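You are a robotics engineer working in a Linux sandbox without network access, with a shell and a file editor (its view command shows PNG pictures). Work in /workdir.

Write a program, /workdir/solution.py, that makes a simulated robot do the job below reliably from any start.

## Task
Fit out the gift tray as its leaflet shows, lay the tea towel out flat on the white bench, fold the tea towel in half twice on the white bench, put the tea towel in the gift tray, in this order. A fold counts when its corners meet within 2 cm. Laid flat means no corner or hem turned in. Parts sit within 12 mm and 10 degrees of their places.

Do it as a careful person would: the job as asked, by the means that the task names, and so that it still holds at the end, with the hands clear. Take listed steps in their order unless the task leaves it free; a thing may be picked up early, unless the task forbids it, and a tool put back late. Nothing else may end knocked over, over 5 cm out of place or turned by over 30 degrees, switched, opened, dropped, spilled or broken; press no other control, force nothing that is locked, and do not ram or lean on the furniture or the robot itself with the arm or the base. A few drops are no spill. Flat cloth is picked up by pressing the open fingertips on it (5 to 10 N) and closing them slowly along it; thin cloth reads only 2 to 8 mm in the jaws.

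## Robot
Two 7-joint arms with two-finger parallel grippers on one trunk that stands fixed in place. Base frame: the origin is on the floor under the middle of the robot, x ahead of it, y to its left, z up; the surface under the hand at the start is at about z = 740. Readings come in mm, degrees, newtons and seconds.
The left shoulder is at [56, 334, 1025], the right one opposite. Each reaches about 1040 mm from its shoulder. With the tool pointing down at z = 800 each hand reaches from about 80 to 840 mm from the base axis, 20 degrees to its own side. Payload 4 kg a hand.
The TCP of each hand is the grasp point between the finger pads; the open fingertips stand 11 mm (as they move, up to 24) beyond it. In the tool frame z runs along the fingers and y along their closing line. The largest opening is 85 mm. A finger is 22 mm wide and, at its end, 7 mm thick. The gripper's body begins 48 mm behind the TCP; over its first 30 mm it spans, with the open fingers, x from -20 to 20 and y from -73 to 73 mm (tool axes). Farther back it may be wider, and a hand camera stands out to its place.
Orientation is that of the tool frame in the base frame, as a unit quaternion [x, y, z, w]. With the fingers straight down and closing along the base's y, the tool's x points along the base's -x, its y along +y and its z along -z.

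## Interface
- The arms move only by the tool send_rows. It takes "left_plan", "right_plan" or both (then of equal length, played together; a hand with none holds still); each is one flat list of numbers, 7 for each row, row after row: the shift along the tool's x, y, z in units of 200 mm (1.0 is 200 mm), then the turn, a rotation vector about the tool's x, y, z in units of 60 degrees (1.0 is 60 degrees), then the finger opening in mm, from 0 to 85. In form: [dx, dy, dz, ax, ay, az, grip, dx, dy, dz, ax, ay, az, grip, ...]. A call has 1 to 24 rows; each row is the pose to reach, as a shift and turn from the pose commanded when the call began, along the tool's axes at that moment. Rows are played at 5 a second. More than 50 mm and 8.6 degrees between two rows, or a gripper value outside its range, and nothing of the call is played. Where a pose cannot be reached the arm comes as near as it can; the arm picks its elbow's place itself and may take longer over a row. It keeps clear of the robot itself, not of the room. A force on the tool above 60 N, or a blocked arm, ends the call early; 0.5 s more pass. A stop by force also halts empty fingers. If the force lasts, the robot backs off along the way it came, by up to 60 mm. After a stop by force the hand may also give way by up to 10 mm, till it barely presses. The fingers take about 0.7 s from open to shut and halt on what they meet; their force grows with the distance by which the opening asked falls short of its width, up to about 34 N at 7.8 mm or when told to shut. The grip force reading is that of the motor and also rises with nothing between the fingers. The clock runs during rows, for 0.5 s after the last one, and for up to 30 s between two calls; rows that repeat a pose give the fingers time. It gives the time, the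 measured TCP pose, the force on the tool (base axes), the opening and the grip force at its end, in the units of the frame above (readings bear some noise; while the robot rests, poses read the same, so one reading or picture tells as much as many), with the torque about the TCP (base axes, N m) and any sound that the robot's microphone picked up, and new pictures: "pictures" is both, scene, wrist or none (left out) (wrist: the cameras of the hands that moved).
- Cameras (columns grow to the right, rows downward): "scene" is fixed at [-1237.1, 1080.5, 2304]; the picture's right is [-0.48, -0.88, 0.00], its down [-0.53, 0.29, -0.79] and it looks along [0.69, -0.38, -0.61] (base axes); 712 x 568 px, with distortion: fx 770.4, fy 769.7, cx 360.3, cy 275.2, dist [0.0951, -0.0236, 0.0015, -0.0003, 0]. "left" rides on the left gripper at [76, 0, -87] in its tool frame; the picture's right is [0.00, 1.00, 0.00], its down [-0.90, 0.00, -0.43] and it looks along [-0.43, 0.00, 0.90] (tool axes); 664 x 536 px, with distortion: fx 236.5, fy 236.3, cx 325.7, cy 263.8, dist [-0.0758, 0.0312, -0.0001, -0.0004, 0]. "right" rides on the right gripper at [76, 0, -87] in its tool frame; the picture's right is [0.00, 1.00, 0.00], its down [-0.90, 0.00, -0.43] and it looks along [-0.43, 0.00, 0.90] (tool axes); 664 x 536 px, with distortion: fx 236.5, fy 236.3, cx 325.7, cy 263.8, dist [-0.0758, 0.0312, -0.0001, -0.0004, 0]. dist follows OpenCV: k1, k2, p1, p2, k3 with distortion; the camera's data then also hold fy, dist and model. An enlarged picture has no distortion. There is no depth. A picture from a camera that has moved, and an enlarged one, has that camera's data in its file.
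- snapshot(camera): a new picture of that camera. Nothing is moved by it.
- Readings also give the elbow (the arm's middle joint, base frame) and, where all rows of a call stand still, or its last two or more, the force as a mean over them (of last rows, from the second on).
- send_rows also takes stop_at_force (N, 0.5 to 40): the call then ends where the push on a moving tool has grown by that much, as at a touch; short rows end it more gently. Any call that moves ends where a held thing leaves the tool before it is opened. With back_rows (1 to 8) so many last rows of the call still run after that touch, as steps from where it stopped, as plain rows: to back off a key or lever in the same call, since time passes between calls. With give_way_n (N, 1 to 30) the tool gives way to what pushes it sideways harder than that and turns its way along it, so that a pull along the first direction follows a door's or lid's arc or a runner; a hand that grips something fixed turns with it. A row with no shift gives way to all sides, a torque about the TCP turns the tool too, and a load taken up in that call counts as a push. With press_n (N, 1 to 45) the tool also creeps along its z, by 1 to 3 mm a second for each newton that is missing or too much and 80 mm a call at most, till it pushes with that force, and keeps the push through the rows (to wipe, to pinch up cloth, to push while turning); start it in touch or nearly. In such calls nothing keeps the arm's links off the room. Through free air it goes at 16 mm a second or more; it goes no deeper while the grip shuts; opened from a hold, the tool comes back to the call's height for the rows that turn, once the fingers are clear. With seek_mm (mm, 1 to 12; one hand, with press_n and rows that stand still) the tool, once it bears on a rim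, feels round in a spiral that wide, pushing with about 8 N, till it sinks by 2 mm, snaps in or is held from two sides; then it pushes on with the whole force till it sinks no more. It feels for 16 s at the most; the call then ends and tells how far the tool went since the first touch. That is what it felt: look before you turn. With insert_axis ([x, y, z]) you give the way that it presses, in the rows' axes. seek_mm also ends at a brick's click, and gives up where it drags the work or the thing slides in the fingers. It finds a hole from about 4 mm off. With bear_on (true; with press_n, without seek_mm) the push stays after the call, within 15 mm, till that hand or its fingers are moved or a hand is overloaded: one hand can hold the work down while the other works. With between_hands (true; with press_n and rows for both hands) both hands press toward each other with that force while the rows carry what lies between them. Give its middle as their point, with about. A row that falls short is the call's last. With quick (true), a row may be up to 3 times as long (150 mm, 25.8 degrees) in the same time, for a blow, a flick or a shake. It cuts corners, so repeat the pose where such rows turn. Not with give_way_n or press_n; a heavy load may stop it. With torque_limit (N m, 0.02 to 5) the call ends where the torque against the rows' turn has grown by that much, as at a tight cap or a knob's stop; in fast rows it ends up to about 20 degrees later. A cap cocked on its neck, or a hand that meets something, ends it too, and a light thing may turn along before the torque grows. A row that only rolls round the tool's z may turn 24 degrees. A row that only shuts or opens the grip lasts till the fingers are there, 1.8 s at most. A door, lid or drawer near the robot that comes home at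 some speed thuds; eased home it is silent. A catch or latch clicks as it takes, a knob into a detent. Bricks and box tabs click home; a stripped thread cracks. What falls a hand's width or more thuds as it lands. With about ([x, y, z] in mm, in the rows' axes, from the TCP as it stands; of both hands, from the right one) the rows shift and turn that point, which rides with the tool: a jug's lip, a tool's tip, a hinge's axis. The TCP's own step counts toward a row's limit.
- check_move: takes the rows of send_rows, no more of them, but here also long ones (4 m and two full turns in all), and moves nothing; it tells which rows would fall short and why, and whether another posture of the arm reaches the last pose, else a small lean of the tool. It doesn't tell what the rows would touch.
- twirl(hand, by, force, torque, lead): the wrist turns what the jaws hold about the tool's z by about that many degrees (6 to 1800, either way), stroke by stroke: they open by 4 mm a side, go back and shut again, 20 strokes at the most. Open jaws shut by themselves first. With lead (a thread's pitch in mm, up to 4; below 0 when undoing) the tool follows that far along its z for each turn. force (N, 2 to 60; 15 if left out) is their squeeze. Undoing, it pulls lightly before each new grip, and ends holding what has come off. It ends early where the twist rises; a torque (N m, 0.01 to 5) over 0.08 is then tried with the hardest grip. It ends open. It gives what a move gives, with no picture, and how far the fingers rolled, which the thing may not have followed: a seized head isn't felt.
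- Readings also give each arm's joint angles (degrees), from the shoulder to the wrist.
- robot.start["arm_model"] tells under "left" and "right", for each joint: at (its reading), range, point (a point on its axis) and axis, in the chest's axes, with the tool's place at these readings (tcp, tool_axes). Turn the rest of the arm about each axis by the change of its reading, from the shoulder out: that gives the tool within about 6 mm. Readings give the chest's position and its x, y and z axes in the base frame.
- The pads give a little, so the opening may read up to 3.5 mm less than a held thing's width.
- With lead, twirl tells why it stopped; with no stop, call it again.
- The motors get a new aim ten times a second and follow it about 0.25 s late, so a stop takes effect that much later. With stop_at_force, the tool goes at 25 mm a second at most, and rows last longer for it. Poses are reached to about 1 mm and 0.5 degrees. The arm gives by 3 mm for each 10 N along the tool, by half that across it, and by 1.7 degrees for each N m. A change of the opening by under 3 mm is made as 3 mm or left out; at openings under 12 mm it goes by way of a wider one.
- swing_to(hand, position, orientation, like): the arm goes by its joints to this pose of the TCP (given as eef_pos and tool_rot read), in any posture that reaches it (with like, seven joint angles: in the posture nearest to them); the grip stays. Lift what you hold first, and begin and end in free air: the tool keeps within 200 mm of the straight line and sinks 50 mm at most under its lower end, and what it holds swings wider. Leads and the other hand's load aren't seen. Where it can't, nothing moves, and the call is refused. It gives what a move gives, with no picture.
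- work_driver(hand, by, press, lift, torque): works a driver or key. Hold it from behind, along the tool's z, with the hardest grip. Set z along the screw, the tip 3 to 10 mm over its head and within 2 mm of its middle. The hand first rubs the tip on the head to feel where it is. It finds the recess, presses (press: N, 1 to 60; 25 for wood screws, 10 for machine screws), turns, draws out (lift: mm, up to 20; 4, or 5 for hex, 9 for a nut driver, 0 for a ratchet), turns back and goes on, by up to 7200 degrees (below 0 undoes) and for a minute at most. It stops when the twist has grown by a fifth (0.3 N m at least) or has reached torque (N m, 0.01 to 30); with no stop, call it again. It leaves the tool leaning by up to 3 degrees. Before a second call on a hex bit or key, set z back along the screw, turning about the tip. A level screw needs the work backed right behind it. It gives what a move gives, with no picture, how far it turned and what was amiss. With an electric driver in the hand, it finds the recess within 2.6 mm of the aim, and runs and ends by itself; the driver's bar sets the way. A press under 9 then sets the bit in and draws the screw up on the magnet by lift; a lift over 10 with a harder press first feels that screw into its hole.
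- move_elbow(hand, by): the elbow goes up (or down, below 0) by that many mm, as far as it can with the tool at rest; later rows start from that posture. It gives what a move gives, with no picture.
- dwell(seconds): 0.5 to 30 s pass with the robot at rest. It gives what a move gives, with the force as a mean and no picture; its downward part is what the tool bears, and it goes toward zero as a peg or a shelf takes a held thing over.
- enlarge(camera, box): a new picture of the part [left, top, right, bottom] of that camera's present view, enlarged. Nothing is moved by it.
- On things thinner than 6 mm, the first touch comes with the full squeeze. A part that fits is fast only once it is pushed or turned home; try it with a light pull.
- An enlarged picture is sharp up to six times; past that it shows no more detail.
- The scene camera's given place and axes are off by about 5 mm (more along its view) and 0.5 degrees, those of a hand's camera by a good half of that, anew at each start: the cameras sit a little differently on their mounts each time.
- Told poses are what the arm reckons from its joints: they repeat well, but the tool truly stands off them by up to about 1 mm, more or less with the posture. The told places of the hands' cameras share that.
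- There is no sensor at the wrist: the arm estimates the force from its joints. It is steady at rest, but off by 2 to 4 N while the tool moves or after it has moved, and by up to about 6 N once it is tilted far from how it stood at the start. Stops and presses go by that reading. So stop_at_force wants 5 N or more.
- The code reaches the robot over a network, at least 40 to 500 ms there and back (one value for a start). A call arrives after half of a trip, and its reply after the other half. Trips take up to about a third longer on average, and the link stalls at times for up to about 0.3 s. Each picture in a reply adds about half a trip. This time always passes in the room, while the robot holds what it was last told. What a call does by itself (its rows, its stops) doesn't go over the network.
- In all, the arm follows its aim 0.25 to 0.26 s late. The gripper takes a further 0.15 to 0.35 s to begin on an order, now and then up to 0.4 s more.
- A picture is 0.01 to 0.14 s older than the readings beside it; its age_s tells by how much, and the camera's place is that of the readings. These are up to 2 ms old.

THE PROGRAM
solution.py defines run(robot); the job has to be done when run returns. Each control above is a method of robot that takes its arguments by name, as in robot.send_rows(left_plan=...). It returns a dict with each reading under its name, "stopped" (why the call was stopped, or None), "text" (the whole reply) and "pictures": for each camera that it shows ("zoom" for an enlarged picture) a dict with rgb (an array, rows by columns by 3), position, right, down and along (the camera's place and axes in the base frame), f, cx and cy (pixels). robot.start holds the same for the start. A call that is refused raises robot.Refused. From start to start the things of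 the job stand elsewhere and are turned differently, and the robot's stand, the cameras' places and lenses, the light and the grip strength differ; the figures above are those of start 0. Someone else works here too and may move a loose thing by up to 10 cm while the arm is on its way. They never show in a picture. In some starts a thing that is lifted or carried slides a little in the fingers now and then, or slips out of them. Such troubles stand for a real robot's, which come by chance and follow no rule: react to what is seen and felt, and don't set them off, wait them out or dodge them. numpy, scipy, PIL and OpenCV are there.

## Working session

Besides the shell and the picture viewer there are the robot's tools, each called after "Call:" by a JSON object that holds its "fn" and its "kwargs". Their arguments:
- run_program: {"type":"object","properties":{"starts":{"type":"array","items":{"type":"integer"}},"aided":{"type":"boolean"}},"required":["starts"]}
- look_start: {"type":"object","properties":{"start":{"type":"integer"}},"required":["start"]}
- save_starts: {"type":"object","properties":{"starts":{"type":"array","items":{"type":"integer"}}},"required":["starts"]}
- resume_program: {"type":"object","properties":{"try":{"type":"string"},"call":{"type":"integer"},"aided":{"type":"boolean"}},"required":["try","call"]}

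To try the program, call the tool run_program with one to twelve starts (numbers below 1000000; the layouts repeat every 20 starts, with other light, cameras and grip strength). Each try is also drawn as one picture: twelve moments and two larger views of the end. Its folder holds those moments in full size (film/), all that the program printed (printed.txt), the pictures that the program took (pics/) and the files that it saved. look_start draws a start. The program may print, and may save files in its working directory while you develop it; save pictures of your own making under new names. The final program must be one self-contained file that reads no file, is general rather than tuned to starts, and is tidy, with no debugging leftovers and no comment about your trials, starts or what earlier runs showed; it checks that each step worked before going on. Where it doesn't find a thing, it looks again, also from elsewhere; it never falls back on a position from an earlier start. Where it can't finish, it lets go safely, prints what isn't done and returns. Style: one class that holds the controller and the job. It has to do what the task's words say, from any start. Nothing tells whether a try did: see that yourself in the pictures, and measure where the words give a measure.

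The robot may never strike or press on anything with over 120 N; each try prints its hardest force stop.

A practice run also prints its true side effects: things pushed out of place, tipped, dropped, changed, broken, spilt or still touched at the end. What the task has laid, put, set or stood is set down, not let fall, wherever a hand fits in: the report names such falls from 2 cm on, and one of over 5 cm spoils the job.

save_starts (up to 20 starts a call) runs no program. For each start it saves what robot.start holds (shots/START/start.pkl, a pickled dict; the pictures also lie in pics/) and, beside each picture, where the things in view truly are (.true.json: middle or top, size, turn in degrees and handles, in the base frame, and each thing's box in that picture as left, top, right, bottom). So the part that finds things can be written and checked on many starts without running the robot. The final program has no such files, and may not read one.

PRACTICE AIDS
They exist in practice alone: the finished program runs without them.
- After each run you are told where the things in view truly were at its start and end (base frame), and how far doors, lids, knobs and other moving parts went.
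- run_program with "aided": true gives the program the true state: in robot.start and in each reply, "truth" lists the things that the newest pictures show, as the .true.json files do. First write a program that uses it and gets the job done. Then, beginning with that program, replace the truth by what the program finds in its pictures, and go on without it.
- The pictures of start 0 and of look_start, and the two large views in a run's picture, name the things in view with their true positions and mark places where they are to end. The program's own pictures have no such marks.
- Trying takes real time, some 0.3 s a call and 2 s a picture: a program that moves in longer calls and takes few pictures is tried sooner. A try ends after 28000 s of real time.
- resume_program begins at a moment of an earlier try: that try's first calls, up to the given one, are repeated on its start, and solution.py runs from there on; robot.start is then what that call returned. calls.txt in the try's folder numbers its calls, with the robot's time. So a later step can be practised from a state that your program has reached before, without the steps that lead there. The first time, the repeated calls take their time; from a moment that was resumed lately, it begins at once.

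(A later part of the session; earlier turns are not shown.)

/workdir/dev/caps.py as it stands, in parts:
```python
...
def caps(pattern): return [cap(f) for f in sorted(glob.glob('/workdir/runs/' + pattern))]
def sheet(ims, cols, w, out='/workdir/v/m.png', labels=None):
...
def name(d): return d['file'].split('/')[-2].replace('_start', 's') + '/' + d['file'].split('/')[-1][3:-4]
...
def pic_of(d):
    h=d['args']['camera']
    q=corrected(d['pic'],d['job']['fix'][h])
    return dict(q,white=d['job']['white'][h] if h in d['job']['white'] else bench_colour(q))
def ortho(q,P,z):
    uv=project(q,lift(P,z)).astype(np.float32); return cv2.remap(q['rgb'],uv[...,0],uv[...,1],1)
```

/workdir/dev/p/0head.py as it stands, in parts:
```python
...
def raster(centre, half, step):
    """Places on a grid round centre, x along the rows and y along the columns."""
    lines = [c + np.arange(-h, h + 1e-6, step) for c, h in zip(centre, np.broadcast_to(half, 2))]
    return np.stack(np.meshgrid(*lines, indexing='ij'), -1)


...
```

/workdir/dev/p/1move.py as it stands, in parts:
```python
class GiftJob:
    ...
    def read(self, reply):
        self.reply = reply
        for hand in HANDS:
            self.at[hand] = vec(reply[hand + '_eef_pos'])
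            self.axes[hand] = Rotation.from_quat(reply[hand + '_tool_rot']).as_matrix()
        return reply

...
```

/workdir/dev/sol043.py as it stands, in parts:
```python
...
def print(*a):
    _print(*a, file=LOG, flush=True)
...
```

```bash
cd /workdir; for k in 13 14 17 18 19 7; do echo "=== $k"; sed -n '/^END/,$p' runs/051_start$k/log.txt | grep -v '^      \[' | cut -c1-210; done
```

```text
=== 13
END bench 232 6 470.0 0
#27 t67 lookl [245,220] a0 [] | 0.3 [[227,351,1],[147,238,1],[383,229,1],[309,402,2]] [138,188,96,236,198,230]
#30   pinch l [291,365] y117 l0 z-0 w5.9
#40 t109  low l z1450 err [-1,3,0] [10,30,-427]
#43   grab L414 w2.3
#52 t141  low r z1524 err [-10,15,6] [13,40,-493]
#55   grab L479 w2.0
      stretch 467 -> 500
#67 t171 lookr [173,455] a-3 ['248/180', '135/293'] | 0.36 [[207,387,4],[91,64,23],[210,195,6],[57,557,48]] [343,395,230,177,192,494]
#70   pinch r [181,222] y202 l0 z-0 w2.3
      LAY -1
      stretch 330 -> 363
#84 t207 lookl [204,427] a0 ['412/16', '151/277'] | 0.58 [[199,461,5],[203,52,1],[64,33,3],[50,448,1]] [409,415,149,140,448,424]
#87   pinch l [35,406] y183 l11 z2 w8.2 r [35,72] y198 l1 z0 w5.9
      LAY -1
      stretch 323 -> 324
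#97 t244 lookl [220,403] a0 ['381/47', '225/203'] | 0.58 [[146,450,1],[234,57,1],[69,48,3],[69,429,3]] [402,381,79,165,409,406]
#100   pinch l [17,401] y170 l15 z2 w11.3
#127 t298  low l z1414 err None [-1,-79,-405]
#130   grab L400 w2.0
#139 t329  low r z1524 err [5,-8,2] [-8,15,-496]
#142   grab L481 w1.6
      stretch 470 -> 495
#153 t360 lookr [214,487] a0 ['229/199'] | 0.42 [[256,372,7],[61,44,1],[184,195,3],[59,548,79]] [381,382,273,194,191,510]
#156   pinch r [61,88] y208 l0 z1 w6.2
#161   pinch l [219,354] y141 l0 z-0 w2.3
      LAY -1
   #162 stopped: in row 3 (right hand): the held thing left the tool
#162 !! the tea towel was lost on the way
#170 t406 lookl [218,123] a19 ['156/272'] | 0.15 [[230,218,24],[197,175,3],[200,208,1],[279,261,2]] [58,95,68,33,39,118]
#173   pinch l [250,280] y210 l0 z0 w3.1
#192 t452  low l z1295 err [24,37,14] [-30,7,-262]
   #195 stopped: in row 12 (right hand): the held thing left the tool
#195   grab L238 w35.5
   #199 stopped: (right hand): the held thing left the tool
      swing False r[35,23,-27,46,18,58,51]
   #209 short right [ 517.  192. 1431.] for [ 517.  193. 1474.] [ 48.  37. -23.   1.  23.  88.  60.]
   #212 short right [ 517.  192. 1433.] for [ 517.  192. 1476.] [ 48.  36. -23.   2.  22.  87.  59.]
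   #215 short right [ 516.  191. 1435.] for [ 517.  192. 1478.] [ 48.  37. -23.   1.  23.  88.  60.]
   #218 short right [ 516.  191. 1437.] for [ 516.  191. 1480.] [ 48.  37. -23.   1.  23.  87.  60.]
   #221 short right [ 515.  190. 1439.] for [ 516.  191. 1481.] [ 48.  36. -23.   1.  22.  87.  60.]
   #224 short right [ 516.  190. 1441.] for [ 515.  190. 1484.] [ 48.  36. -22.   2.  21.  86.  59.]
   #227 short right [ 514.  189. 1442.] for [ 516.  190. 1486.] [ 48.  36. -22.   1.  21.  87.  60.]
   #230 short right [ 515.  189. 1445.] for [ 514.  189. 1487.] [ 48.  36. -20.   2.  20.  86.  59.]
#230 t507  low r z1431 err None [6,-37,-446]
#233   grab L440 w1.6
#242 t541  low l z1525 err [-2,2,0] [-41,-6,-487]
#245   grab L472 w2.3
      stretch 462 -> 495
#257 t574 lookr [214,495] a-1 ['326/102'] | 0.47 [[64,36,1],[244,381,2],[59,549,65],[262,199,4]] [389,409,256,257,517,182]
#260   pinch r [230,218] y212 l0 z0 w2.3
      LAY -1
      stretch 345 -> 362
#272 t607 lookl [192,423] a0 ['426/2', '392/36'] | 0.55 [[197,28,1],[185,455,2],[34,429,23],[69,46,7]] [427,384,129,154,433,425]
#275   pinch l [168,416] y181 l0 z-0 w1.6 r [181,67] y180 l0 z-0 w0.0
#280   pinch r [182,70] y180 l0 z-2 w3.1
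      LAY 1
TIME UP
=== 14
END bench 181 5 496.0 1
#27 t66 lookl [228,220] a-2 [] | 0.3 [[256,336,1],[183,216,1],[413,222,12],[326,374,1]] [140,175,79,230,194,213]
#30   pinch l [320,336] y112 l0 z1 w7.2
#43 t111  low l z1389 err [60,35,55] [42,-48,-415]
#46   grab L409 w2.0
#61 t147  low r z1509 err [0,0,0] [28,64,-461]
#64   grab L455 w1.6
#76 t183  low l z1464 err [47,56,52] [4,-67,-491]
#79   grab L483 w1.6
      stretch 472 -> 497
#91 t219 lookr [248,479] a-3 ['430/3'] | 0.55 [[282,394,2],[23,46,1],[231,209,8],[60,548,70]] [433,384,278,264,191,508]
#94   pinch r [33,87] y316 l0 z-1 w6.8
#99   pinch l [244,371] y145 l0 z-1 w8.0
      LAY -1
      stretch 347 -> 356
#111 t272 lookl [204,432] a0 ['427/1', '392/36'] | 0.62 [[51,445,27],[68,54,2],[209,30,8],[214,462,1]] [392,432,165,143,444,433]
   #114 stopped: in row 4 (left hand): the held thing left the tool
#114   pinch l [196,423] y178 l0 z-1 w26.4 r [193,70] y179 l0 z-0 w16.8
      LAY 1
#115 !! the tea towel was lost on the way
#123 t302 lookl [207,170] a-9 [] | 0.19 [[202,261,1],[142,225,1],[245,189,11],[199,214,23]] [69,53,51,109,84,62]
#126   pinch l [218,220] y193 l0 z4 w5.2
#139 t342  low l z1389 err [26,8,19] [17,0,-374]
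#142   grab L348 w2.0
#154 t377  low r z1496 err [0,-15,8] [43,31,-460]
#157   grab L443 w1.6
#166 t411  low l z1524 err [2,7,1] [21,3,-475]
#169   grab L462 w2.8
      stretch 452 -> 493
#183 t449 lookr [206,507] a1 ['290/138'] | 0.45 [[68,527,76],[268,197,4],[72,17,5],[245,377,1]] [392,399,243,266,514,181]
#186   pinch r [235,218] y212 l0 z-1 w6.8
      LAY -1
      stretch 349 -> 374
#199 t488 lookl [337,475] a-8 ['433/0', '178/250'] | 0.63 [[13,434,20],[61,42,3],[208,5,1],[242,437,4]] [395,433,229,151,471,434]
#202   pinch l [221,403] y174 l0 z1 w4.8 r [197,48] y172 l7 z1 w6.4
      LAY 1
      stretch 349 -> 350
#214 t529 lookl [333,460] a-0 ['433/1', '429/2'] | 1.0 [[27,472,1],[26,39,1],[338,36,1],[340,465,4]] [433,429,313,312,535,529]
FLAT foot [  8.  394.8]
#217   pinch l [319,261] y179 l0 z-1 w6.8 r [45,263] y179 l0 z-0 w8.0
#224 t561 lookl [317,229] a-0 ['228/200', '225/203'] | 0.54 [[19,271,7],[23,297,5],[338,294,1],[334,264,3]] [26,30,315,315,319,312]
FOLD1
VARIANT 1
#232   pinch l [175,273] y269 l10 z2 w5.2 r [174,80] y269 l0 z-0 w5.6
#244 t616 lookl [232,164] a-1 ['234/194'] | 0.28 [[290,296,10],[316,296,6],[322,289,1],[287,272,2]] [26,38,25,10,33,37]
      (the tea towel's corners don't meet)
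FOLD2
STOWED [23, 36, 32, 15, 32, 40] [[97,-88,1],[120,-91,1],[124,-106,1],[92,-118,13]]
=== 17
END bench 231 6 486.0 2
#27 t64 lookl [204,252] a37 [] | 0.27 [[186,254,1],[119,123,1],[338,149,2],[240,309,5]] [147,187,77,220,184,221]
#30   pinch l [229,270] y128 l0 z-1 w3.6
#40 t99  low l z1450 err [2,-1,8] [29,-2,-424]
#43   grab L405 w2.0
#52 t129  low r z1524 err [2,1,1] [6,-30,-493]
#55   grab L480 w2.0
      stretch 467 -> 500
#67 t160 lookr [197,505] a-3 ['414/14', '109/319'] | 0.39 [[156,360,1],[75,27,1],[227,151,2],[84,541,29]] [342,416,196,196,220,514]
#70   pinch r [194,178] y203 l0 z-1 w6.7
      LAY -1
      stretch 374 -> 391
#82 t196 lookl [213,435] a0 ['426/2', '273/155'] | 0.65 [[215,452,1],[221,25,1],[74,20,3],[65,439,3]] [427,419,150,147,454,442]
#85   pinch l [199,407] y180 l0 z-1 w2.8 r [204,64] y184 l0 z-1 w8.1
      LAY 1
      stretch 337 -> 338
#97 t234 lookl [312,430] a-1 ['429/1', '429/2'] | 0.99 [[340,461,4],[336,33,1],[20,36,4],[30,469,3]] [428,433,310,316,532,532]
FLAT foot [ 24.  364.4]
#100   pinch l [322,255] y178 l0 z-1 w8.4 r [47,260] y178 l0 z-1 w8.4
#107 t266 lookl [316,220] a0 ['217/211', '213/215'] | 0.5 [[341,278,5],[338,273,1],[22,272,1],[28,286,7]] [7,16,313,316,319,310]
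FOLD1
VARIANT 2
#110   TRIAL o72 f20 l0 n2 z-8.7 w14.3
#115   TRIAL o46 f20 l0 n7 z-1.1 w6.4
   #117 stopped: in row 1 (left hand): the held thing left the tool
#120   TRIAL o46 f4 l0 n7 z-0.3 w8.4
#125   TRIAL o46 f9 l0 n7 z-0.6 w11.5
#130   TRIAL o46 f9 l-20 n7 z3.2 w6.7
#135   TRIAL o72 f9 l0 n9 z-5.2 w4.5
   #137 stopped: in row 1 (left hand): the held thing left the tool
#142   pinch l [180,275] y270 l0 z-0 w8.7 r [180,75] y269 l0 z-1 w8.1
   #143 stopped: in row 4 (left hand): the held thing left the tool
#145 !! the doubled tea towel wasn't pinched up
#154 t402 lookl [153,178] a-15 [] | 0.15 [[200,296,1],[194,290,1],[162,267,1],[147,207,1]] [8,61,103,39,47,95]
#157   pinch l [137,210] y117 l0 z1 w7.3
#180 t453  low l z1374 err [34,15,3] [67,-2,-323]
#183   grab L332 w1.7
#195 t484  low r z1492 err [12,-15,10] [-96,30,-472]
#198   grab L454 w1.7
#224 t532  low l z1465 err None [19,-64,-462]
#227   grab L454 w2.0
      stretch 443 -> 500
#243 t572 lookr [231,482] a0 ['244/184', '128/300'] | 0.51 [[238,387,12],[62,54,1],[253,204,1],[55,552,87]] [376,409,257,242,183,505]
#246   pinch r [56,93] y324 l0 z0 w7.6
#251   pinch l [204,370] y145 l0 z-1 w8.4
      LAY -1
   #252 stopped: in row 3 (left hand): the held thing left the tool
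#252 !! the tea towel was lost on the way
#261 t627 lookl [132,219] a38 [] | 0.17 [[195,159,4],[179,198,21],[141,186,1],[154,293,1]] [45,107,140,44,60,100]
#264   pinch l [244,244] y215 l0 z2 w11.5
TIME UP
=== 18
END bench 183 5 476.0 0
#27 t61 lookl [233,210] a-9 [] | 0.27 [[186,338,1],[92,224,1],[310,189,1],[252,362,1]] [147,182,70,220,193,211]
#30   pinch l [307,177] y168 l0 z0 w6.8
#40 t102  low l z1448 err [4,9,4] [21,47,-427]
#43   grab L416 w2.4
   refused swing_to it found no way there; nothing moved
#52 t131  low r z1525 err [3,-1,1] [-44,52,-500]
#55   grab L490 w2.0
      stretch 481 -> 498
#65 t160 lookr [211,488] a-1 ['257/171'] | 0.44 [[101,52,1],[267,359,3],[60,551,81],[235,193,2]] [349,406,194,292,507,169]
#68   pinch r [100,72] y291 l0 z1 w5.2
#73   pinch l [232,340] y141 l0 z-0 w2.4
      LAY -1
      stretch 293 -> 358
#91 t216 lookl [226,432] a0 ['391/37', '385/43'] | 0.67 [[77,55,9],[64,427,2],[210,492,10],[223,69,1]] [372,423,146,160,456,391]
#94   pinch l [210,104] y175 l0 z-0 w5.2
#107 t257  low l z1494 err [-40,18,-24] [89,-10,-418]
#110   grab L435 w3.2
#122 t289  low r z1497 err [3,-3,0] [-42,23,-470]
#125   grab L458 w1.6
#146 t332  low l z1525 err [4,0,7] [-22,-30,-491]
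#149   grab L469 w2.0
      stretch 459 -> 500
#163 t363 lookr [241,493] a-4 ['419/9'] | 0.53 [[276,380,1],[33,36,1],[215,195,5],[60,550,73]] [421,393,284,241,194,519]
#166   pinch r [45,78] y318 l0 z0 w6.0
#171   pinch l [241,360] y143 l0 z-0 w6.0
      LAY -1
      stretch 333 -> 334
#182 t417 lookl [213,426] a0 ['423/5', '378/50'] | 0.7 [[62,407,2],[59,68,2],[212,30,3],[220,459,1]] [339,429,166,157,405,422]
#185   pinch l [204,416] y178 l0 z-0 w6.4 r [190,76] y186 l1 z0 w6.4
      LAY 1
   #186 stopped: in row 3 (right hand): the held thing left the tool
#186 !! the tea towel was lost on the way
#194 t451 lookl [198,190] a0 [] | 0.21 [[241,177,1],[52,227,21],[211,211,1],[227,226,13]] [196,25,52,161,45,175]
#197   pinch l [221,186] y181 l0 z3 w9.6
#207 t488  low l z1450 err [6,-19,14] [32,52,-447]
#210   grab L425 w2.0
#222 t518  low r z1490 err [0,-2,0] [-11,42,-465]
#225   grab L455 w2.0
#234 t551  low l z1525 err [-2,-3,2] [-48,-21,-489]
#237   grab L474 w2.0
      stretch 462 -> 495
#250 t584 lookr [225,513] a-1 ['396/32', '113/315'] | 0.54 [[63,541,69],[206,192,3],[49,20,2],[269,386,8]] [382,427,264,232,525,204]
#253   pinch r [204,203] y203 l0 z0 w6.4
      LAY -1
      stretch 350 -> 359
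#264 t619 lookl [220,431] a-1 ['418/10', '327/101'] | 0.63 [[33,427,45],[68,68,2],[205,1,1],[237,426,7]] [363,426,207,152,461,395]
#267   pinch l [216,382] y176 l0 z-0 w4.4 r [187,59] y178 l1 z0 w2.4
      LAY 1
      stretch 318 -> 319
#279 t652 lookl [307,426] a0 ['424/8', '422/6'] | 0.96 [[30,462,1],[58,47,28],[347,35,2],[327,460,4]] [416,425,297,290,531,493]
#282   pinch l [321,412] y193 l0 z-0 w2.8 r [327,72] y184 l0 z0 w4.8
      LAY 1
      stretch 337 -> 346
#295 t691 lookl [304,425] a-0 ['423/6', '418/10'] | 0.95 [[28,484,1],[53,69,28],[332,48,8],[325,470,4]] [416,422,297,280,531,485]
#298   pinch l [318,425] y192 l0 z-0 w2.8 r [314,86] y184 l0 z0 w5.6
      LAY 1
      stretch 335 -> 336
#310 t732 lookl [307,428] a1 ['427/8', '414/14'] | 0.98 [[26,471,2],[55,55,27],[344,48,3],[319,469,3]] [417,421,293,290,529,491]
#313   pinch l [318,425] y200 l0 z-0 w6.4 r [327,84] y184 l0 z0 w6.0
      LAY 1
      stretch 335 -> 336
TIME UP
=== 19
END bench 183 105 473.99999999999994 1
#27 t64 lookl [202,252] a37 [] | 0.27 [[179,325,1],[123,190,1],[357,215,1],[245,383,4]] [146,201,87,235,209,228]
#30   pinch l [233,343] y123 l0 z0 w8.5
   #31 stopped: in row 3 (left hand): the held thing left the tool
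#31 !! the tea towel was lost on the way
#34 t84 lookl [214,250] a31 [] | 0.29 [[178,334,1],[123,190,1],[358,214,1],[265,395,3]] [154,203,106,236,216,249]
#37   pinch l [248,356] y122 l0 z1 w7.9
#50 t127  low l z1494 err [2,4,2] [6,-10,-463]
#53   grab L448 w2.0
#62 t155  low r z1525 err [1,-4,1] [-54,26,-497]
#65   grab L484 w2.0
      stretch 474 -> 499
#76 t186 lookr [252,507] a-4 ['421/8'] | 0.56 [[259,370,5],[26,42,1],[291,210,8],[64,545,58]] [402,407,267,313,163,507]
#79   pinch r [260,232] y215 l12 z1 w7.6
      LAY -1
   #80 stopped: in row 5 (right hand): the held thing left the tool
#80 !! the tea towel was lost on the way
#89 t230 lookl [157,185] a28 [] | 0.19 [[199,223,6],[254,172,1],[210,272,1],[180,229,43]] [75,67,42,109,50,102]
#92   pinch l [196,114] y197 l0 z0 w7.6
#108 t275  low l z1330 err [-54,-1,27] [64,-28,-328]
#111   grab L327 w1.6
#129 t314  low r z1344 err [42,60,-57] [-61,-19,-263]
#132   grab L254 w2.0
#162 t369  low l z1246 err [99,69,64] [-24,-86,-280]
#165   grab L280 w2.0
#183 t408  low r z1345 err [-21,64,-48] [-42,-32,-283]
#186   grab L271 w2.0
#207 t454  low l z1284 err [48,41,45] [-24,-66,-314]
#210   grab L307 w3.6
#211 !! opposite corners of the tea towel weren't found
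#221 t496 lookl [198,143] a-13 [] | 0.17 [[210,215,1],[206,232,1],[199,201,12],[211,168,29]] [17,39,54,33,20,70]
#224   pinch l [93,235] y207 l11 z3 w3.6
#243 t543  low l z1269 err [3,5,6] [-47,3,-226]
#246   grab L206 w2.9
#264 t583  low r z1344 err [36,-39,-53] [-85,16,-245]
#267   grab L244 w3.2
#291 t635  low l z1307 err [109,23,0] [-45,-5,-264]
TIME UP
=== 7
END bench 181 4 486.0 2
#27 t72 lookl [164,216] a-1 ['103/325'] | 0.22 [[309,301,1],[221,185,1],[392,171,51],[364,323,3]] [145,161,59,178,162,198]
#30   pinch l [258,251] y182 l0 z1 w4.8
#61 t137  low l z1303 err [72,36,41] [-19,-52,-326]
#64   grab L316 w1.7
#73 t171  low r z1524 err [-4,0,0] [0,-1,-494]
#76   grab L481 w1.7
      stretch 470 -> 495
#87 t204 lookr [209,487] a-3 ['309/119'] | 0.44 [[60,547,59],[240,183,4],[38,41,3],[229,360,1]] [409,371,258,246,509,177]
#90   pinch r [211,207] y205 l0 z-0 w2.5
      LAY -1
      stretch 346 -> 363
#102 t240 lookl [187,439] a0 ['401/27', '367/61'] | 0.51 [[44,451,6],[65,37,4],[199,36,1],[192,378,14]] [414,342,165,134,443,364]
#105   pinch l [29,409] y187 l20 z3 w6.4 r [50,80] y173 l0 z1 w2.5
      LAY -1
      stretch 325 -> 334
#116 t284 lookl [210,381] a0 ['369/59', '323/105'] | 0.5 [[55,446,1],[68,57,3],[223,77,1],[208,444,6]] [389,367,153,156,405,411]
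#119   pinch l [39,413] y179 l19 z4 w10.4
#135 t333  low l z1467 err [0,-4,0] [-21,-25,-439]
#138   grab L427 w2.5
#147 t367  low r z1524 err [-3,10,0] [-62,-17,-486]
#150   grab L475 w2.8
      stretch 465 -> 498
#162 t402 lookr [206,481] a-1 ['288/140'] | 0.45 [[65,542,40],[235,245,12],[72,36,1],[263,376,1]] [343,389,261,265,507,134]
#165   pinch r [197,258] y208 l0 z0 w2.8
      LAY -1
      stretch 301 -> 366
#183 t452 lookl [199,427] a-2 ['425/3', '324/104'] | 0.57 [[46,435,20],[71,35,20],[199,6,13],[221,432,1]] [400,426,176,131,455,424]
#186   pinch l [200,392] y175 l0 z-0 w5.9 r [182,59] y179 l0 z-0 w7.6
      LAY 1
      stretch 326 -> 335
#199 t497 lookl [312,429] a0 ['435/6', '387/41'] | 0.97 [[25,469,3],[28,35,1],[340,39,8],[297,391,1]] [434,354,282,312,533,446]
#202   pinch l [38,431] y183 l17 z2 w2.5 r [48,76] y176 l0 z-0 w2.5
      LAY -1
      stretch 349 -> 350
#212 t533 lookl [244,443] a-1 ['408/20', '256/172'] | 0.73 [[13,449,1],[20,41,1],[220,39,7],[226,429,1]] [408,390,213,200,459,439]
#215   pinch l [32,412] y183 l20 z3 w8.4 r [30,78] y190 l0 z0 w7.6
      LAY -1
      stretch 325 -> 326
#225 t575 lookl [255,432] a0 ['400/28', '344/84'] | 0.73 [[11,456,1],[35,63,1],[251,51,9],[241,437,4]] [393,386,230,216,470,426]
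#228   pinch l [265,413] y178 l0 z-0 w6.7 r [234,92] y178 l0 z-1 w0.8
#233   pinch r [233,100] y178 l1 z-1 w3.6
      LAY 1
      stretch 305 -> 306
#245 t632 lookl [306,449] a2 ['427/5', '375/53'] | 0.93 [[26,458,2],[58,29,1],[348,68,16],[296,421,1]] [430,357,272,292,505,458]
#248   pinch l [42,420] y183 l17 z2 w2.5 r [67,74] y195 l0 z-0 w2.5
      LAY -1
      stretch 343 -> 344
#258 t669 lookl [231,456] a1 ['396/32', '388/40'] | 0.67 [[21,425,1],[26,41,1],[241,55,11],[213,434,1]] [384,380,192,215,430,435]
#261   pinch l [40,399] y204 l18 z3 w3.1
#271 t711  low l z1450 err [52,36,8] [-80,-46,-435]
TIME UP
```

```bash
cd /workdir/dev; ls -lt --time-style=+%H:%M e*.py f*.py g*.py | awk '{print $6,$5,$7}' | tr '\n' ';'; echo; grep -l -i "fold" e*.py f*.py g*.py job.py; ls ../runs | sed 's/_start.*//' | uniq -c | tr '\n' ';'
```

```text
11:49 3998 g2.py;11:49 2678 fbase.py;11:22 1083 g1.py;10:15 3696 f7.py;09:07 11608 f6.py;08:58 2578 fake.py;07:55 3094 f4.py;06:38 1972 f5.py;04:57 3093 f3.py;04:41 558 f2.py;04:13 4136 f1.py;04:06 1625 e21.py;04:04 1421 e20.py;03:58 1673 e19.py;03:54 1782 e18.py;03:47 1461 e17.py;03:39 1106 e16.py;03:30 1401 e15.py;03:28 2577 e14.py;03:27 554 e13.py;03:24 883 e12.py;03:16 1224 e11.py;03:09 964 e10.py;03:00 1742 e9.py;02:58 1745 e8.py;02:54 1501 e7.py;02:48 1026 e6.py;02:46 2019 e5.py;02:40 1180 e4.py;02:31 3981 e3.py;02:23 1980 e2.py;02:19 1177 e1.py;
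f4.py
f7.py
g2.py
      1 002;      1 003;      4 004;      4 005;      1 006;      1 007;      1 008;      1 009;      1 010;      1 011;      1 012;      1 013;      1 014;      1 015;      1 016;      1 017;      1 018;      1 019;      1 020;      1 021;      1 022;      1 023;      1 024;      1 025;      1 026;      1 027;      1 028;      1 029;      1 030;      1 031;      1 032;      1 033;      1 034;     12 035;      6 036;      6 037;      6 039;      6 040;      1 041;      1 042;     12 043;      1 044;      1 045;     12 046;     12 047;     12 048;     12 049;      1 050;     12 051;
```

```bash
cd /workdir/dev; cat lk.py; cat t30.py; cat caps.py; cat t42.py
```

```text
import sys
from caps import *
ims=[];lab=[]
D=sum([caps(p+'/cap*look*') for p in sys.argv[1].split(',')],[])
if len(sys.argv)>2: D=eval('D'+sys.argv[2]) if sys.argv[2][0]=='[' else [d for d in D if d['call'] in eval(sys.argv[2])]
cols=int(sys.argv[3]) if len(sys.argv)>3 else 5
for d in D:
    q=pic_of(d); j=d['job']; P=raster((j["edge"]+210,j["side"]+300),(210,298),1.5)
    cl,st=towel_in(q,P,P[...,0]<j["edge"]+np.polyval(j["foot"] if j["foot"][1]!=290 else (0,400),np.clip(P[...,1]-j["side"],20,370))+4); im=ortho(q,P,743).copy()
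    def px(p): return tuple(int(v) for v in np.round((p-P[0,0])/1.5)[::-1])
    if len(cl):
        m=np.zeros(P.shape[:2],bool); m[tuple(np.round((cl-P[0,0])/1.5).astype(int).T)]=1; im[m&~ndimage.binary_erosion(m)]=(255,0,0)
    for c in d['truth']['tea towel']['own_corners']: cv2.circle(im,px(vec(c[:2])),4,(0,120,255),1)
    fc=tips(cl,st) if len(cl) else []; fc=[c for c in fc if c[0][0]<j['edge']+370]
    for i,c in enumerate(fc[:4]):
        cv2.line(im,px(c[0]),px(c[0]+36*heading(c[1])),(0,200,0) if i==0 else (255,160,0),2); cv2.line(im,px(c[0]),px(c[0]+18*heading(c[2])),(0,200,0) if i==0 else (255,160,0),2)
    ims.append(im[::-1,::-1]); lab.append(name(d)[3:].split('/')[0]+' #%d '%d['call']+' '.join('%d'%flaw(cl,p) for p in st[:2] if extent(p)>380))
sheet(ims[:30],cols,1600//cols,labels=lab)
import sys
from caps import *
D=sum([caps(p) for p in sys.argv[1].split(',')],[])
if len(sys.argv)>2: D=eval('D'+sys.argv[2])
cols=int(sys.argv[3]) if len(sys.argv)>3 else 5
ims=[]
for d in D:
    q=d['pic']; h=d['args']['camera']
    if h!='scene': q=corrected(q,d['job']['fix'][h])
    im=q['rgb'].copy()
    for c in d['truth']['tea towel']['own_corners']:
        u,v=np.clip(project(q,vec(c)),-5000,5000); cv2.circle(im,(int(u),int(v)),6,(255,0,0),1)
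    ims.append(im)
sheet(ims,cols,1800//cols,labels=[name(d)[3:]+' #%d'%d['call'] for d in D])
import pickle, glob, cv2, numpy as np
def cap(f):
    d = pickle.load(open(f, 'rb')); p = d['pic']
    p['rgb'] = cv2.imdecode(p['rgb'], cv2.IMREAD_COLOR)
    d['file'] = f
    return d
def caps(pattern): return [cap(f) for f in sorted(glob.glob('/workdir/runs/' + pattern))]
def sheet(ims, cols, w, out='/workdir/v/m.png', labels=None):
    h = int(max(w * im.shape[0] / im.shape[1] for im in ims)); tiles = []
    for i, im in enumerate(ims):
        if im.dtype != np.uint8: im = np.clip(im, 0, 255).astype(np.uint8)
        if im.ndim == 2: im = np.dstack([im] * 3)
        t = np.zeros((h, w, 3), np.uint8); r = cv2.resize(im[..., ::-1], (w, int(w * im.shape[0] / im.shape[1])), interpolation=cv2.INTER_AREA); t[:r.shape[0]] = r
        if labels: cv2.putText(t, str(labels[i]), (3, 13), 0, 0.45, (0, 0, 255), 1)
        tiles.append(t)
    while len(tiles) % cols: tiles.append(tiles[0] * 0)
    cv2.imwrite(out, np.vstack([np.hstack(tiles[i:i + cols]) for i in range(0, len(tiles), cols)]))
def name(d): return d['file'].split('/')[-2].replace('_start', 's') + '/' + d['file'].split('/')[-1][3:-4]
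exec(open('/workdir/dev/p/0head.py').read())
np.set_printoptions(precision=1,suppress=True,linewidth=250)
def pic_of(d):
    h=d['args']['camera']
    q=corrected(d['pic'],d['job']['fix'][h])
    return dict(q,white=d['job']['white'][h] if h in d['job']['white'] else bench_colour(q))
def ortho(q,P,z):
    uv=project(q,lift(P,z)).astype(np.float32); return cv2.remap(q['rgb'],uv[...,0],uv[...,1],1)
import re,glob,sys,subprocess
run=sys.argv[1]; pat=sys.argv[2]
from caps import *
ims=[];lab=[]
for f in sorted(glob.glob('/workdir/runs/%s_start*/log.txt'%run)):
    L=open(f).read().split('END')[-1].split('\n'); calls=[]
    for i,l in enumerate(L):
        if re.search(pat,l):
            for m in L[i+1:i+6]:
                if '!!' in m or 'LAY' in m: break
                k=re.match(r'#(\d+) t\d+ look',m)
                if k: calls.append((int(k.group(1)),l.split()[-1][0]+' '+''.join(x.split()[-1] for x in L[i+1:i+3] if 'stretch' in x))); break
    D={d['call']:d for d in caps(f.split('/')[-2]+'/cap*look*')}
    for c,tag in calls:
        d=D[c]; q=pic_of(d); j=d['job']; P=raster((j["edge"]+190,j["side"]+260),(230,290),1.5)
        ims.append(ortho(q,P,743)[::-1,::-1]); lab.append(f.split('/')[-2][4:].replace('start','s')+' #%d '%c+tag)
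print(len(ims)); a=int(sys.argv[3]) if len(sys.argv)>3 else 0
sheet(ims[a:a+42],7,228,labels=lab[a:])
```

```bash
cd /workdir/dev; python3 t42.py 051 'LAY -?1'; cat f4.py | head -60
```

```text
37
T0, LIMIT = time.time(), 2700
trace('survey', 'take', 'divider_seated', 'fit_in_box', 'take_top_hem')
def pairs(c): return [int(np.linalg.norm(c[i] - c[j])) for i, j in ((0, 1), (3, 2), (0, 3), (1, 2), (0, 2), (1, 3))]
def ints(a): return str(np.array(a).astype(int).tolist()).replace(' ', '')
class T(Dbg):
    variant = 0
    def note(self, e): print('#%d !! %s' % (self.robot.calls, e))
    def tc(self): return np.array(self.true('tea towel')['own_corners']) - self.spot(0, 0)
    def look(self, hand='left', leaflet=False):
        foot = self.foot; cloth, stripes = super().look(hand, leaflet); m, s, a, g = oblong(cloth); t = self.true('tea towel'); c = self.tc()
        if np.abs(foot - self.foot).max() > 6: print('    foot', self.foot * (100, 1))
        if hand == 'right': print('#%d t%d lookR' % (self.robot.calls, self.robot.t), int(np.linalg.norm(cloth - self.tip('left')[:2], axis=1).max()))
        else: print('#%d t%d look' % (self.robot.calls, self.robot.t), ints(s), 'a%.0f' % a, ['%d/%d' % (extent(p), flaw(cloth, p)) for p in stripes[:2] if extent(p) > 100],
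              '|', t['lies_open'], ints(c), ints(pairs(c)) if t['lies_open'] < 0.8 else '')
        return cloth, stripes
    def pinch(self, poses):
        c = self.tc()[:, :2]; say = []
        for h, q in poses.items():
            if not q: say += [h[0], 'None']; continue
            p = (q[0] + TIP * q[1][:, 2] - self.spot(0, 0))[:2]; d = np.linalg.norm(c - p, axis=1)
            say += [h[0], ints(p), 'y%d l%d c%d:%d' % ((bearing(q[1][:, 1]) - 90) % 360, np.degrees(np.arccos(min(1, -q[1][2, 2]))), d.argmin(), d.min())]
        try: return super().pinch(poses)
        finally: print('#%d   pinch' % self.robot.calls, *say, 'w', [self.width(h) for h in poses])
    def stretch(self, b):
        a = self.apart(); r = super().stretch(b); print('      stretch %d -> %d' % (a, r), *(() if b > 450 else ('LAY x%d' % self.over('left')[0],))); return r
    def towel(self):
        self.measure_bench(); print('bench', self.edge, self.side, self.board, 'variant', self.variant)
        for _ in range(4):
            hems = self.spread(); print('FLAT')
            try:
                cloth = self.fold_once(hems); print('FOLD1')
                cloth = self.fold_again(cloth); print('FOLD2')
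                self.stow(cloth); self.park('right'); self.view_tray(); print('STOWED', pairs(self.tc()), ints(self.tc() + self.spot(0, 0) - vec(self.tray, 744)))
                return
            except Stuck as e:
                self.note(e); self.put_down()
def run(robot):
    j = T(robot)
    j.variant = int(robot.start['left_joint angles'][0] * 10 + robot.start['right_joint angles'][1] * 10) % 2
    try:
        j.survey()
        j.fit_in_divider()
        for c in BOXES: j.fit_in_box(c)
    except Stuck as e: print('STUCK', e)
    tr = j.true('gift tray')
    print('END t', j.robot.t, tr['yaw'], *[(SHORT[n], ints(np.array(j.true(n)['centre']) - tr['centre']), j.true(n)['tilt']) for n in list(SHORT)[:4]])
    try: j.towel()
    except Stuck as e: print('STUCK', e)
    except SystemExit: pass
```

View /workdir/v/m.png

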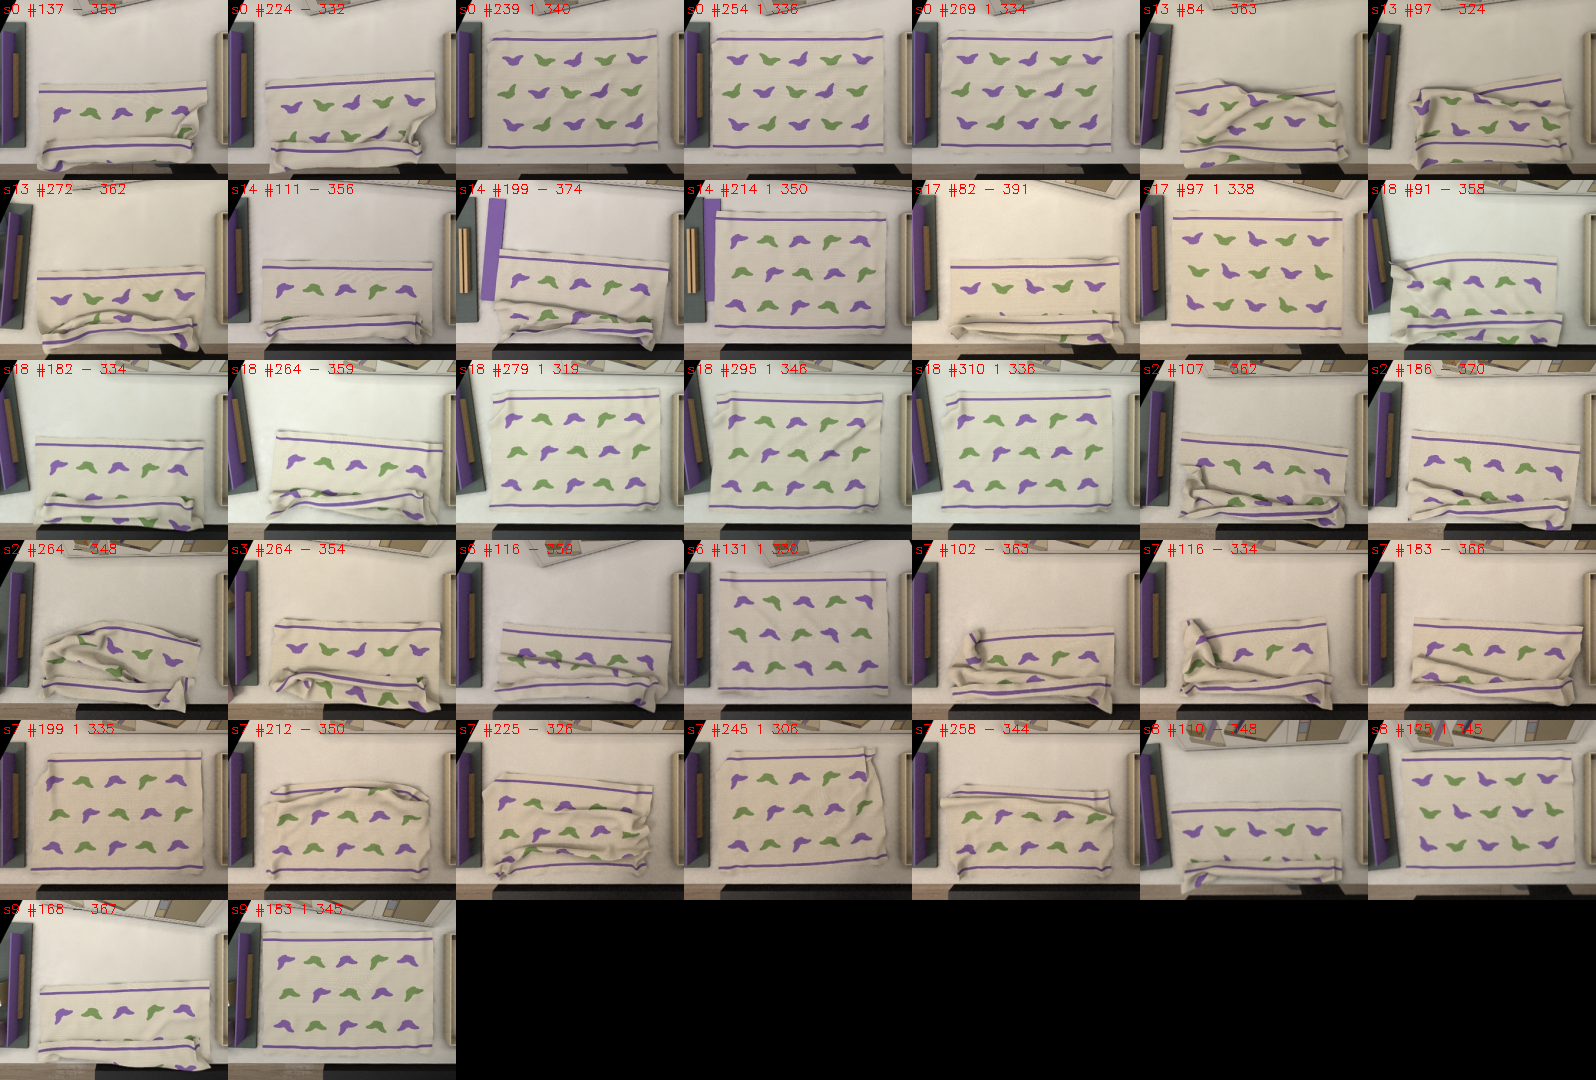

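```bash
cd /workdir/dev; python3 t30.py '051_start14/cap*exposed*,051_start14/cap*lifted*,051_start6/cap*lifted*,051_start8/cap*tried*,051_start8/cap*lifted*,051_start17/cap*tried*,051_start17/cap*lifted*' '[:]' 4; cp ../v/m.png ../v/m1.png; cat > t45.py <<'EOF'
import sys
from caps import *
ims=[];lab=[]
for spec in sys.argv[1].split(','):
    run,calls=spec.split(':'); calls=[int(c) for c in calls.split('+')]
    for d in caps(run+'/cap*'):
        if d['call'] not in calls: continue
        q=pic_of(d); j=d['job']; c=np.array(d['truth']['tea towel']['own_corners']); m=d['truth']['tea towel']['centre'][:2]
        P=raster(m,190,0.6); im=ortho(q,P,743).copy()
        for p in c: cv2.circle(im,tuple(int(v) for v in np.round((p[:2]-P[0,0])/0.6)[::-1]),5,(255,0,0),1)
        ims.append(im[::-1,::-1]); lab.append(name(d)+' #%d'%d['call'])
cols=int(sys.argv[2]) if len(sys.argv)>2 else 4
sheet(ims,cols,1800//cols,labels=lab)
EOF
python3 t45.py 051_start6:148+165,051_start8:135+181,051_start14:224+244,051_start17:107,051_start9:193
```

```text
(no output)
```

View /workdir/v/m1.png

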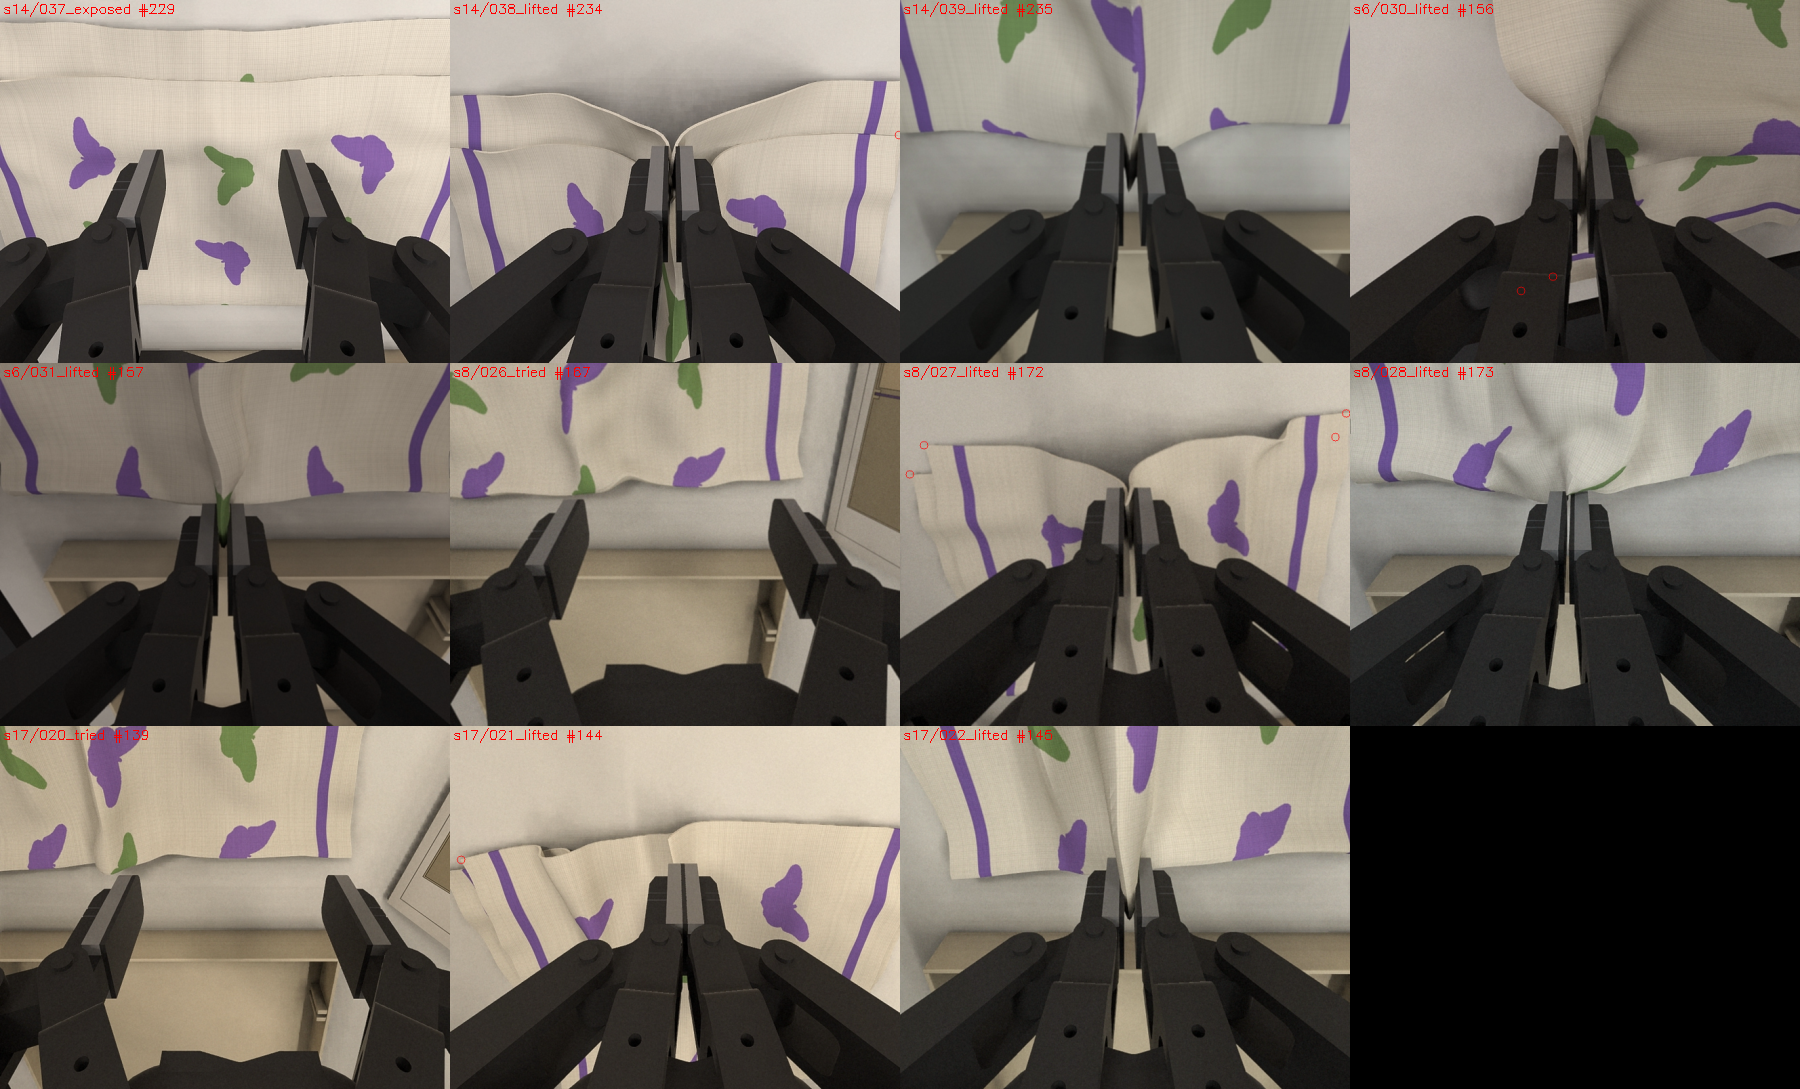

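View /workdir/v/m.png

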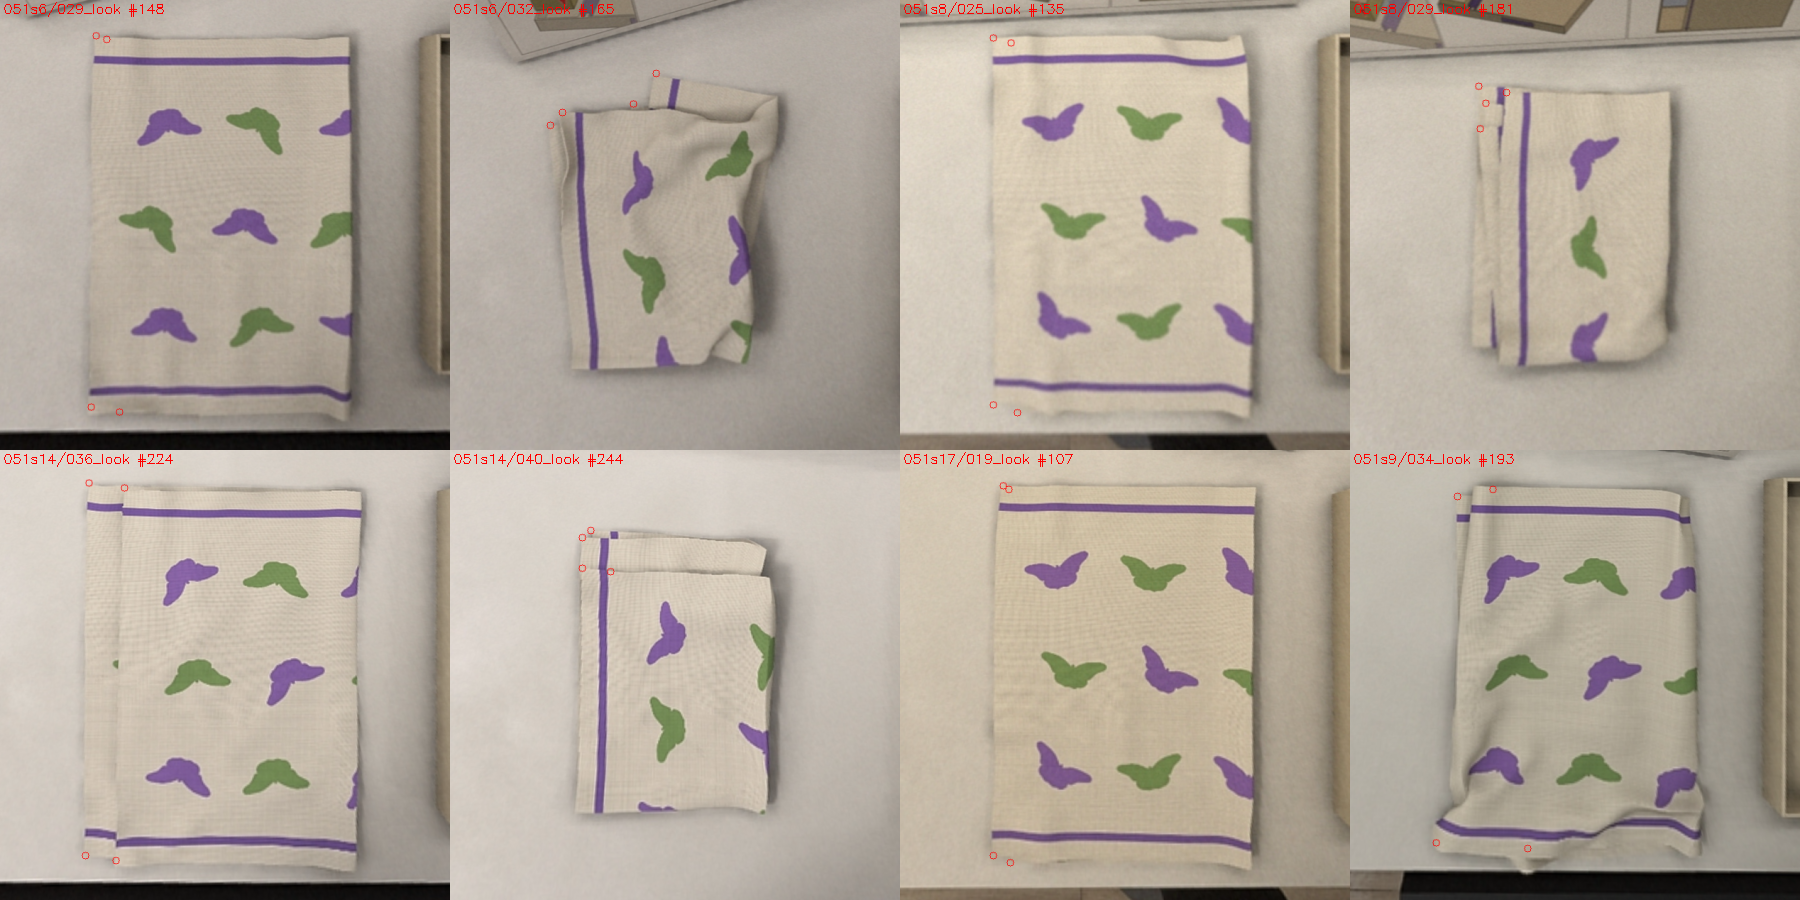

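```bash
cd /workdir; ls runs/051_start0 | head -8; sed -n '139,144p' runs/051_start0/calls.txt | cut -c1-400; echo; sed -n '29,33p' runs/051_start19/calls.txt | cut -c1-400; head -c 600 runs/051_start19/printed.txt
```

```text
calls.txt
cap001_searchtray.pkl
cap002_survey.pkl
cap003_survey.pkl
cap004_survey.pkl
cap005_survey.pkl
cap006_survey.pkl
cap007_survey.pkl
139 314.8 s send_rows
140 323.9 s send_rows
141 325.4 s send_rows
142 327.5 s send_rows
143 330.1 s send_rows
144 334.7 s send_rows

29 69.4 s send_rows
30 77.8 s send_rows
31 79.0 s send_rows
32 81.5 s send_rows
33 84.4 s send_rows
```

```bash
cd /workdir; cat > dev/t46.py <<'EOF'
import re,glob,sys,collections
for run in sys.argv[1:]:
    H=collections.Counter(); Lost=collections.Counter()
    for f in sorted(glob.glob('/workdir/runs/%s_start*/log.txt'%run)):
        L=open(f).read().split('END')[-1].split('\n')
        for i,l in enumerate(L):
            if '  pinch ' in l:
                ws=[(h,float(w)) for h,w in re.findall(r'([lr]) \[[^w]*w([\d.]+)',l)]
                nxt=' '.join(L[i+1:i+4])
                for h,w in ws:
                    b=int(w//1.5)*1.5; H[b]+=1
                    m=re.search(r'stopped: in row (\d+) \((\w)\w+ hand\): the held',nxt)
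                    if m and m.group(2)==h and 'lost' in nxt: Lost[b]+=1
    print(run,[(b,H[b],Lost[b]) for b in sorted(H)])
EOF
python3 dev/t46.py 049 051; grep -n "def pinch" -A12 dev/p049/3towel.py | head -40
```

```text
049 [(0.0, 21, 0), (1.5, 67, 0), (3.0, 77, 2), (4.5, 9, 0), (6.0, 3, 0), (7.5, 8, 2), (9.0, 2, 0), (10.5, 1, 0), (12.0, 1, 0), (45.0, 10, 0), (57.0, 2, 0)]
051 [(0.0, 2, 0), (1.5, 43, 0), (3.0, 11, 1), (4.5, 21, 0), (6.0, 29, 1), (7.5, 24, 4), (9.0, 5, 0), (10.5, 2, 0), (16.5, 1, 0), (25.5, 1, 0)]
91:    def pinch(self, poses):
92-        """Pinches up the cloth under each hand's pose; tells whether all hands hold it."""
93-        if not all(poses.values()):
94-            raise Stuck("the tea towel lies out of reach")
95-        if self.move({hand: [(at + 75 * UP, axes, opening), (at - 6 * axes[:, 2], axes)] for hand, (at, axes, opening) in poses.items()}):
96-            self.play({hand: [self.shifted(hand, 0, poses[hand][2] * share) for share in (1, 1, 1, 1, 0.75, 0.5, 0.25, 0, 0)]
97-                       for hand in poses}, press_n=7)
98-        self.yaw.update({hand: bearing(self.axes[hand][:, 1]) - 90 for hand in poses})
99-        return all(map(self.holding, poses))
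100-
101:    def pinch_corners(self, corners):
102-        for opening in (46, 58):
103-            if self.pinch({hand: self.at_corner(hand, corner, opening) for hand, corner in corners.items()}):
104-                return
105-            corners = {hand: corner for hand, corner in corners.items() if not self.holding(hand)}
106-            self.release(*corners)
107-        raise Stuck("a corner of the tea towel wasn't pinched up")
108-
109-    def release(self, *hands, opening=36):
110-        self.move({hand: [self.shifted(hand, 0, opening)] * 2 + [self.shifted(hand, 15 * UP), self.shifted(hand, 90 * UP)]
111-                   for hand in hands})
112-
113-    def put_down(self):
```

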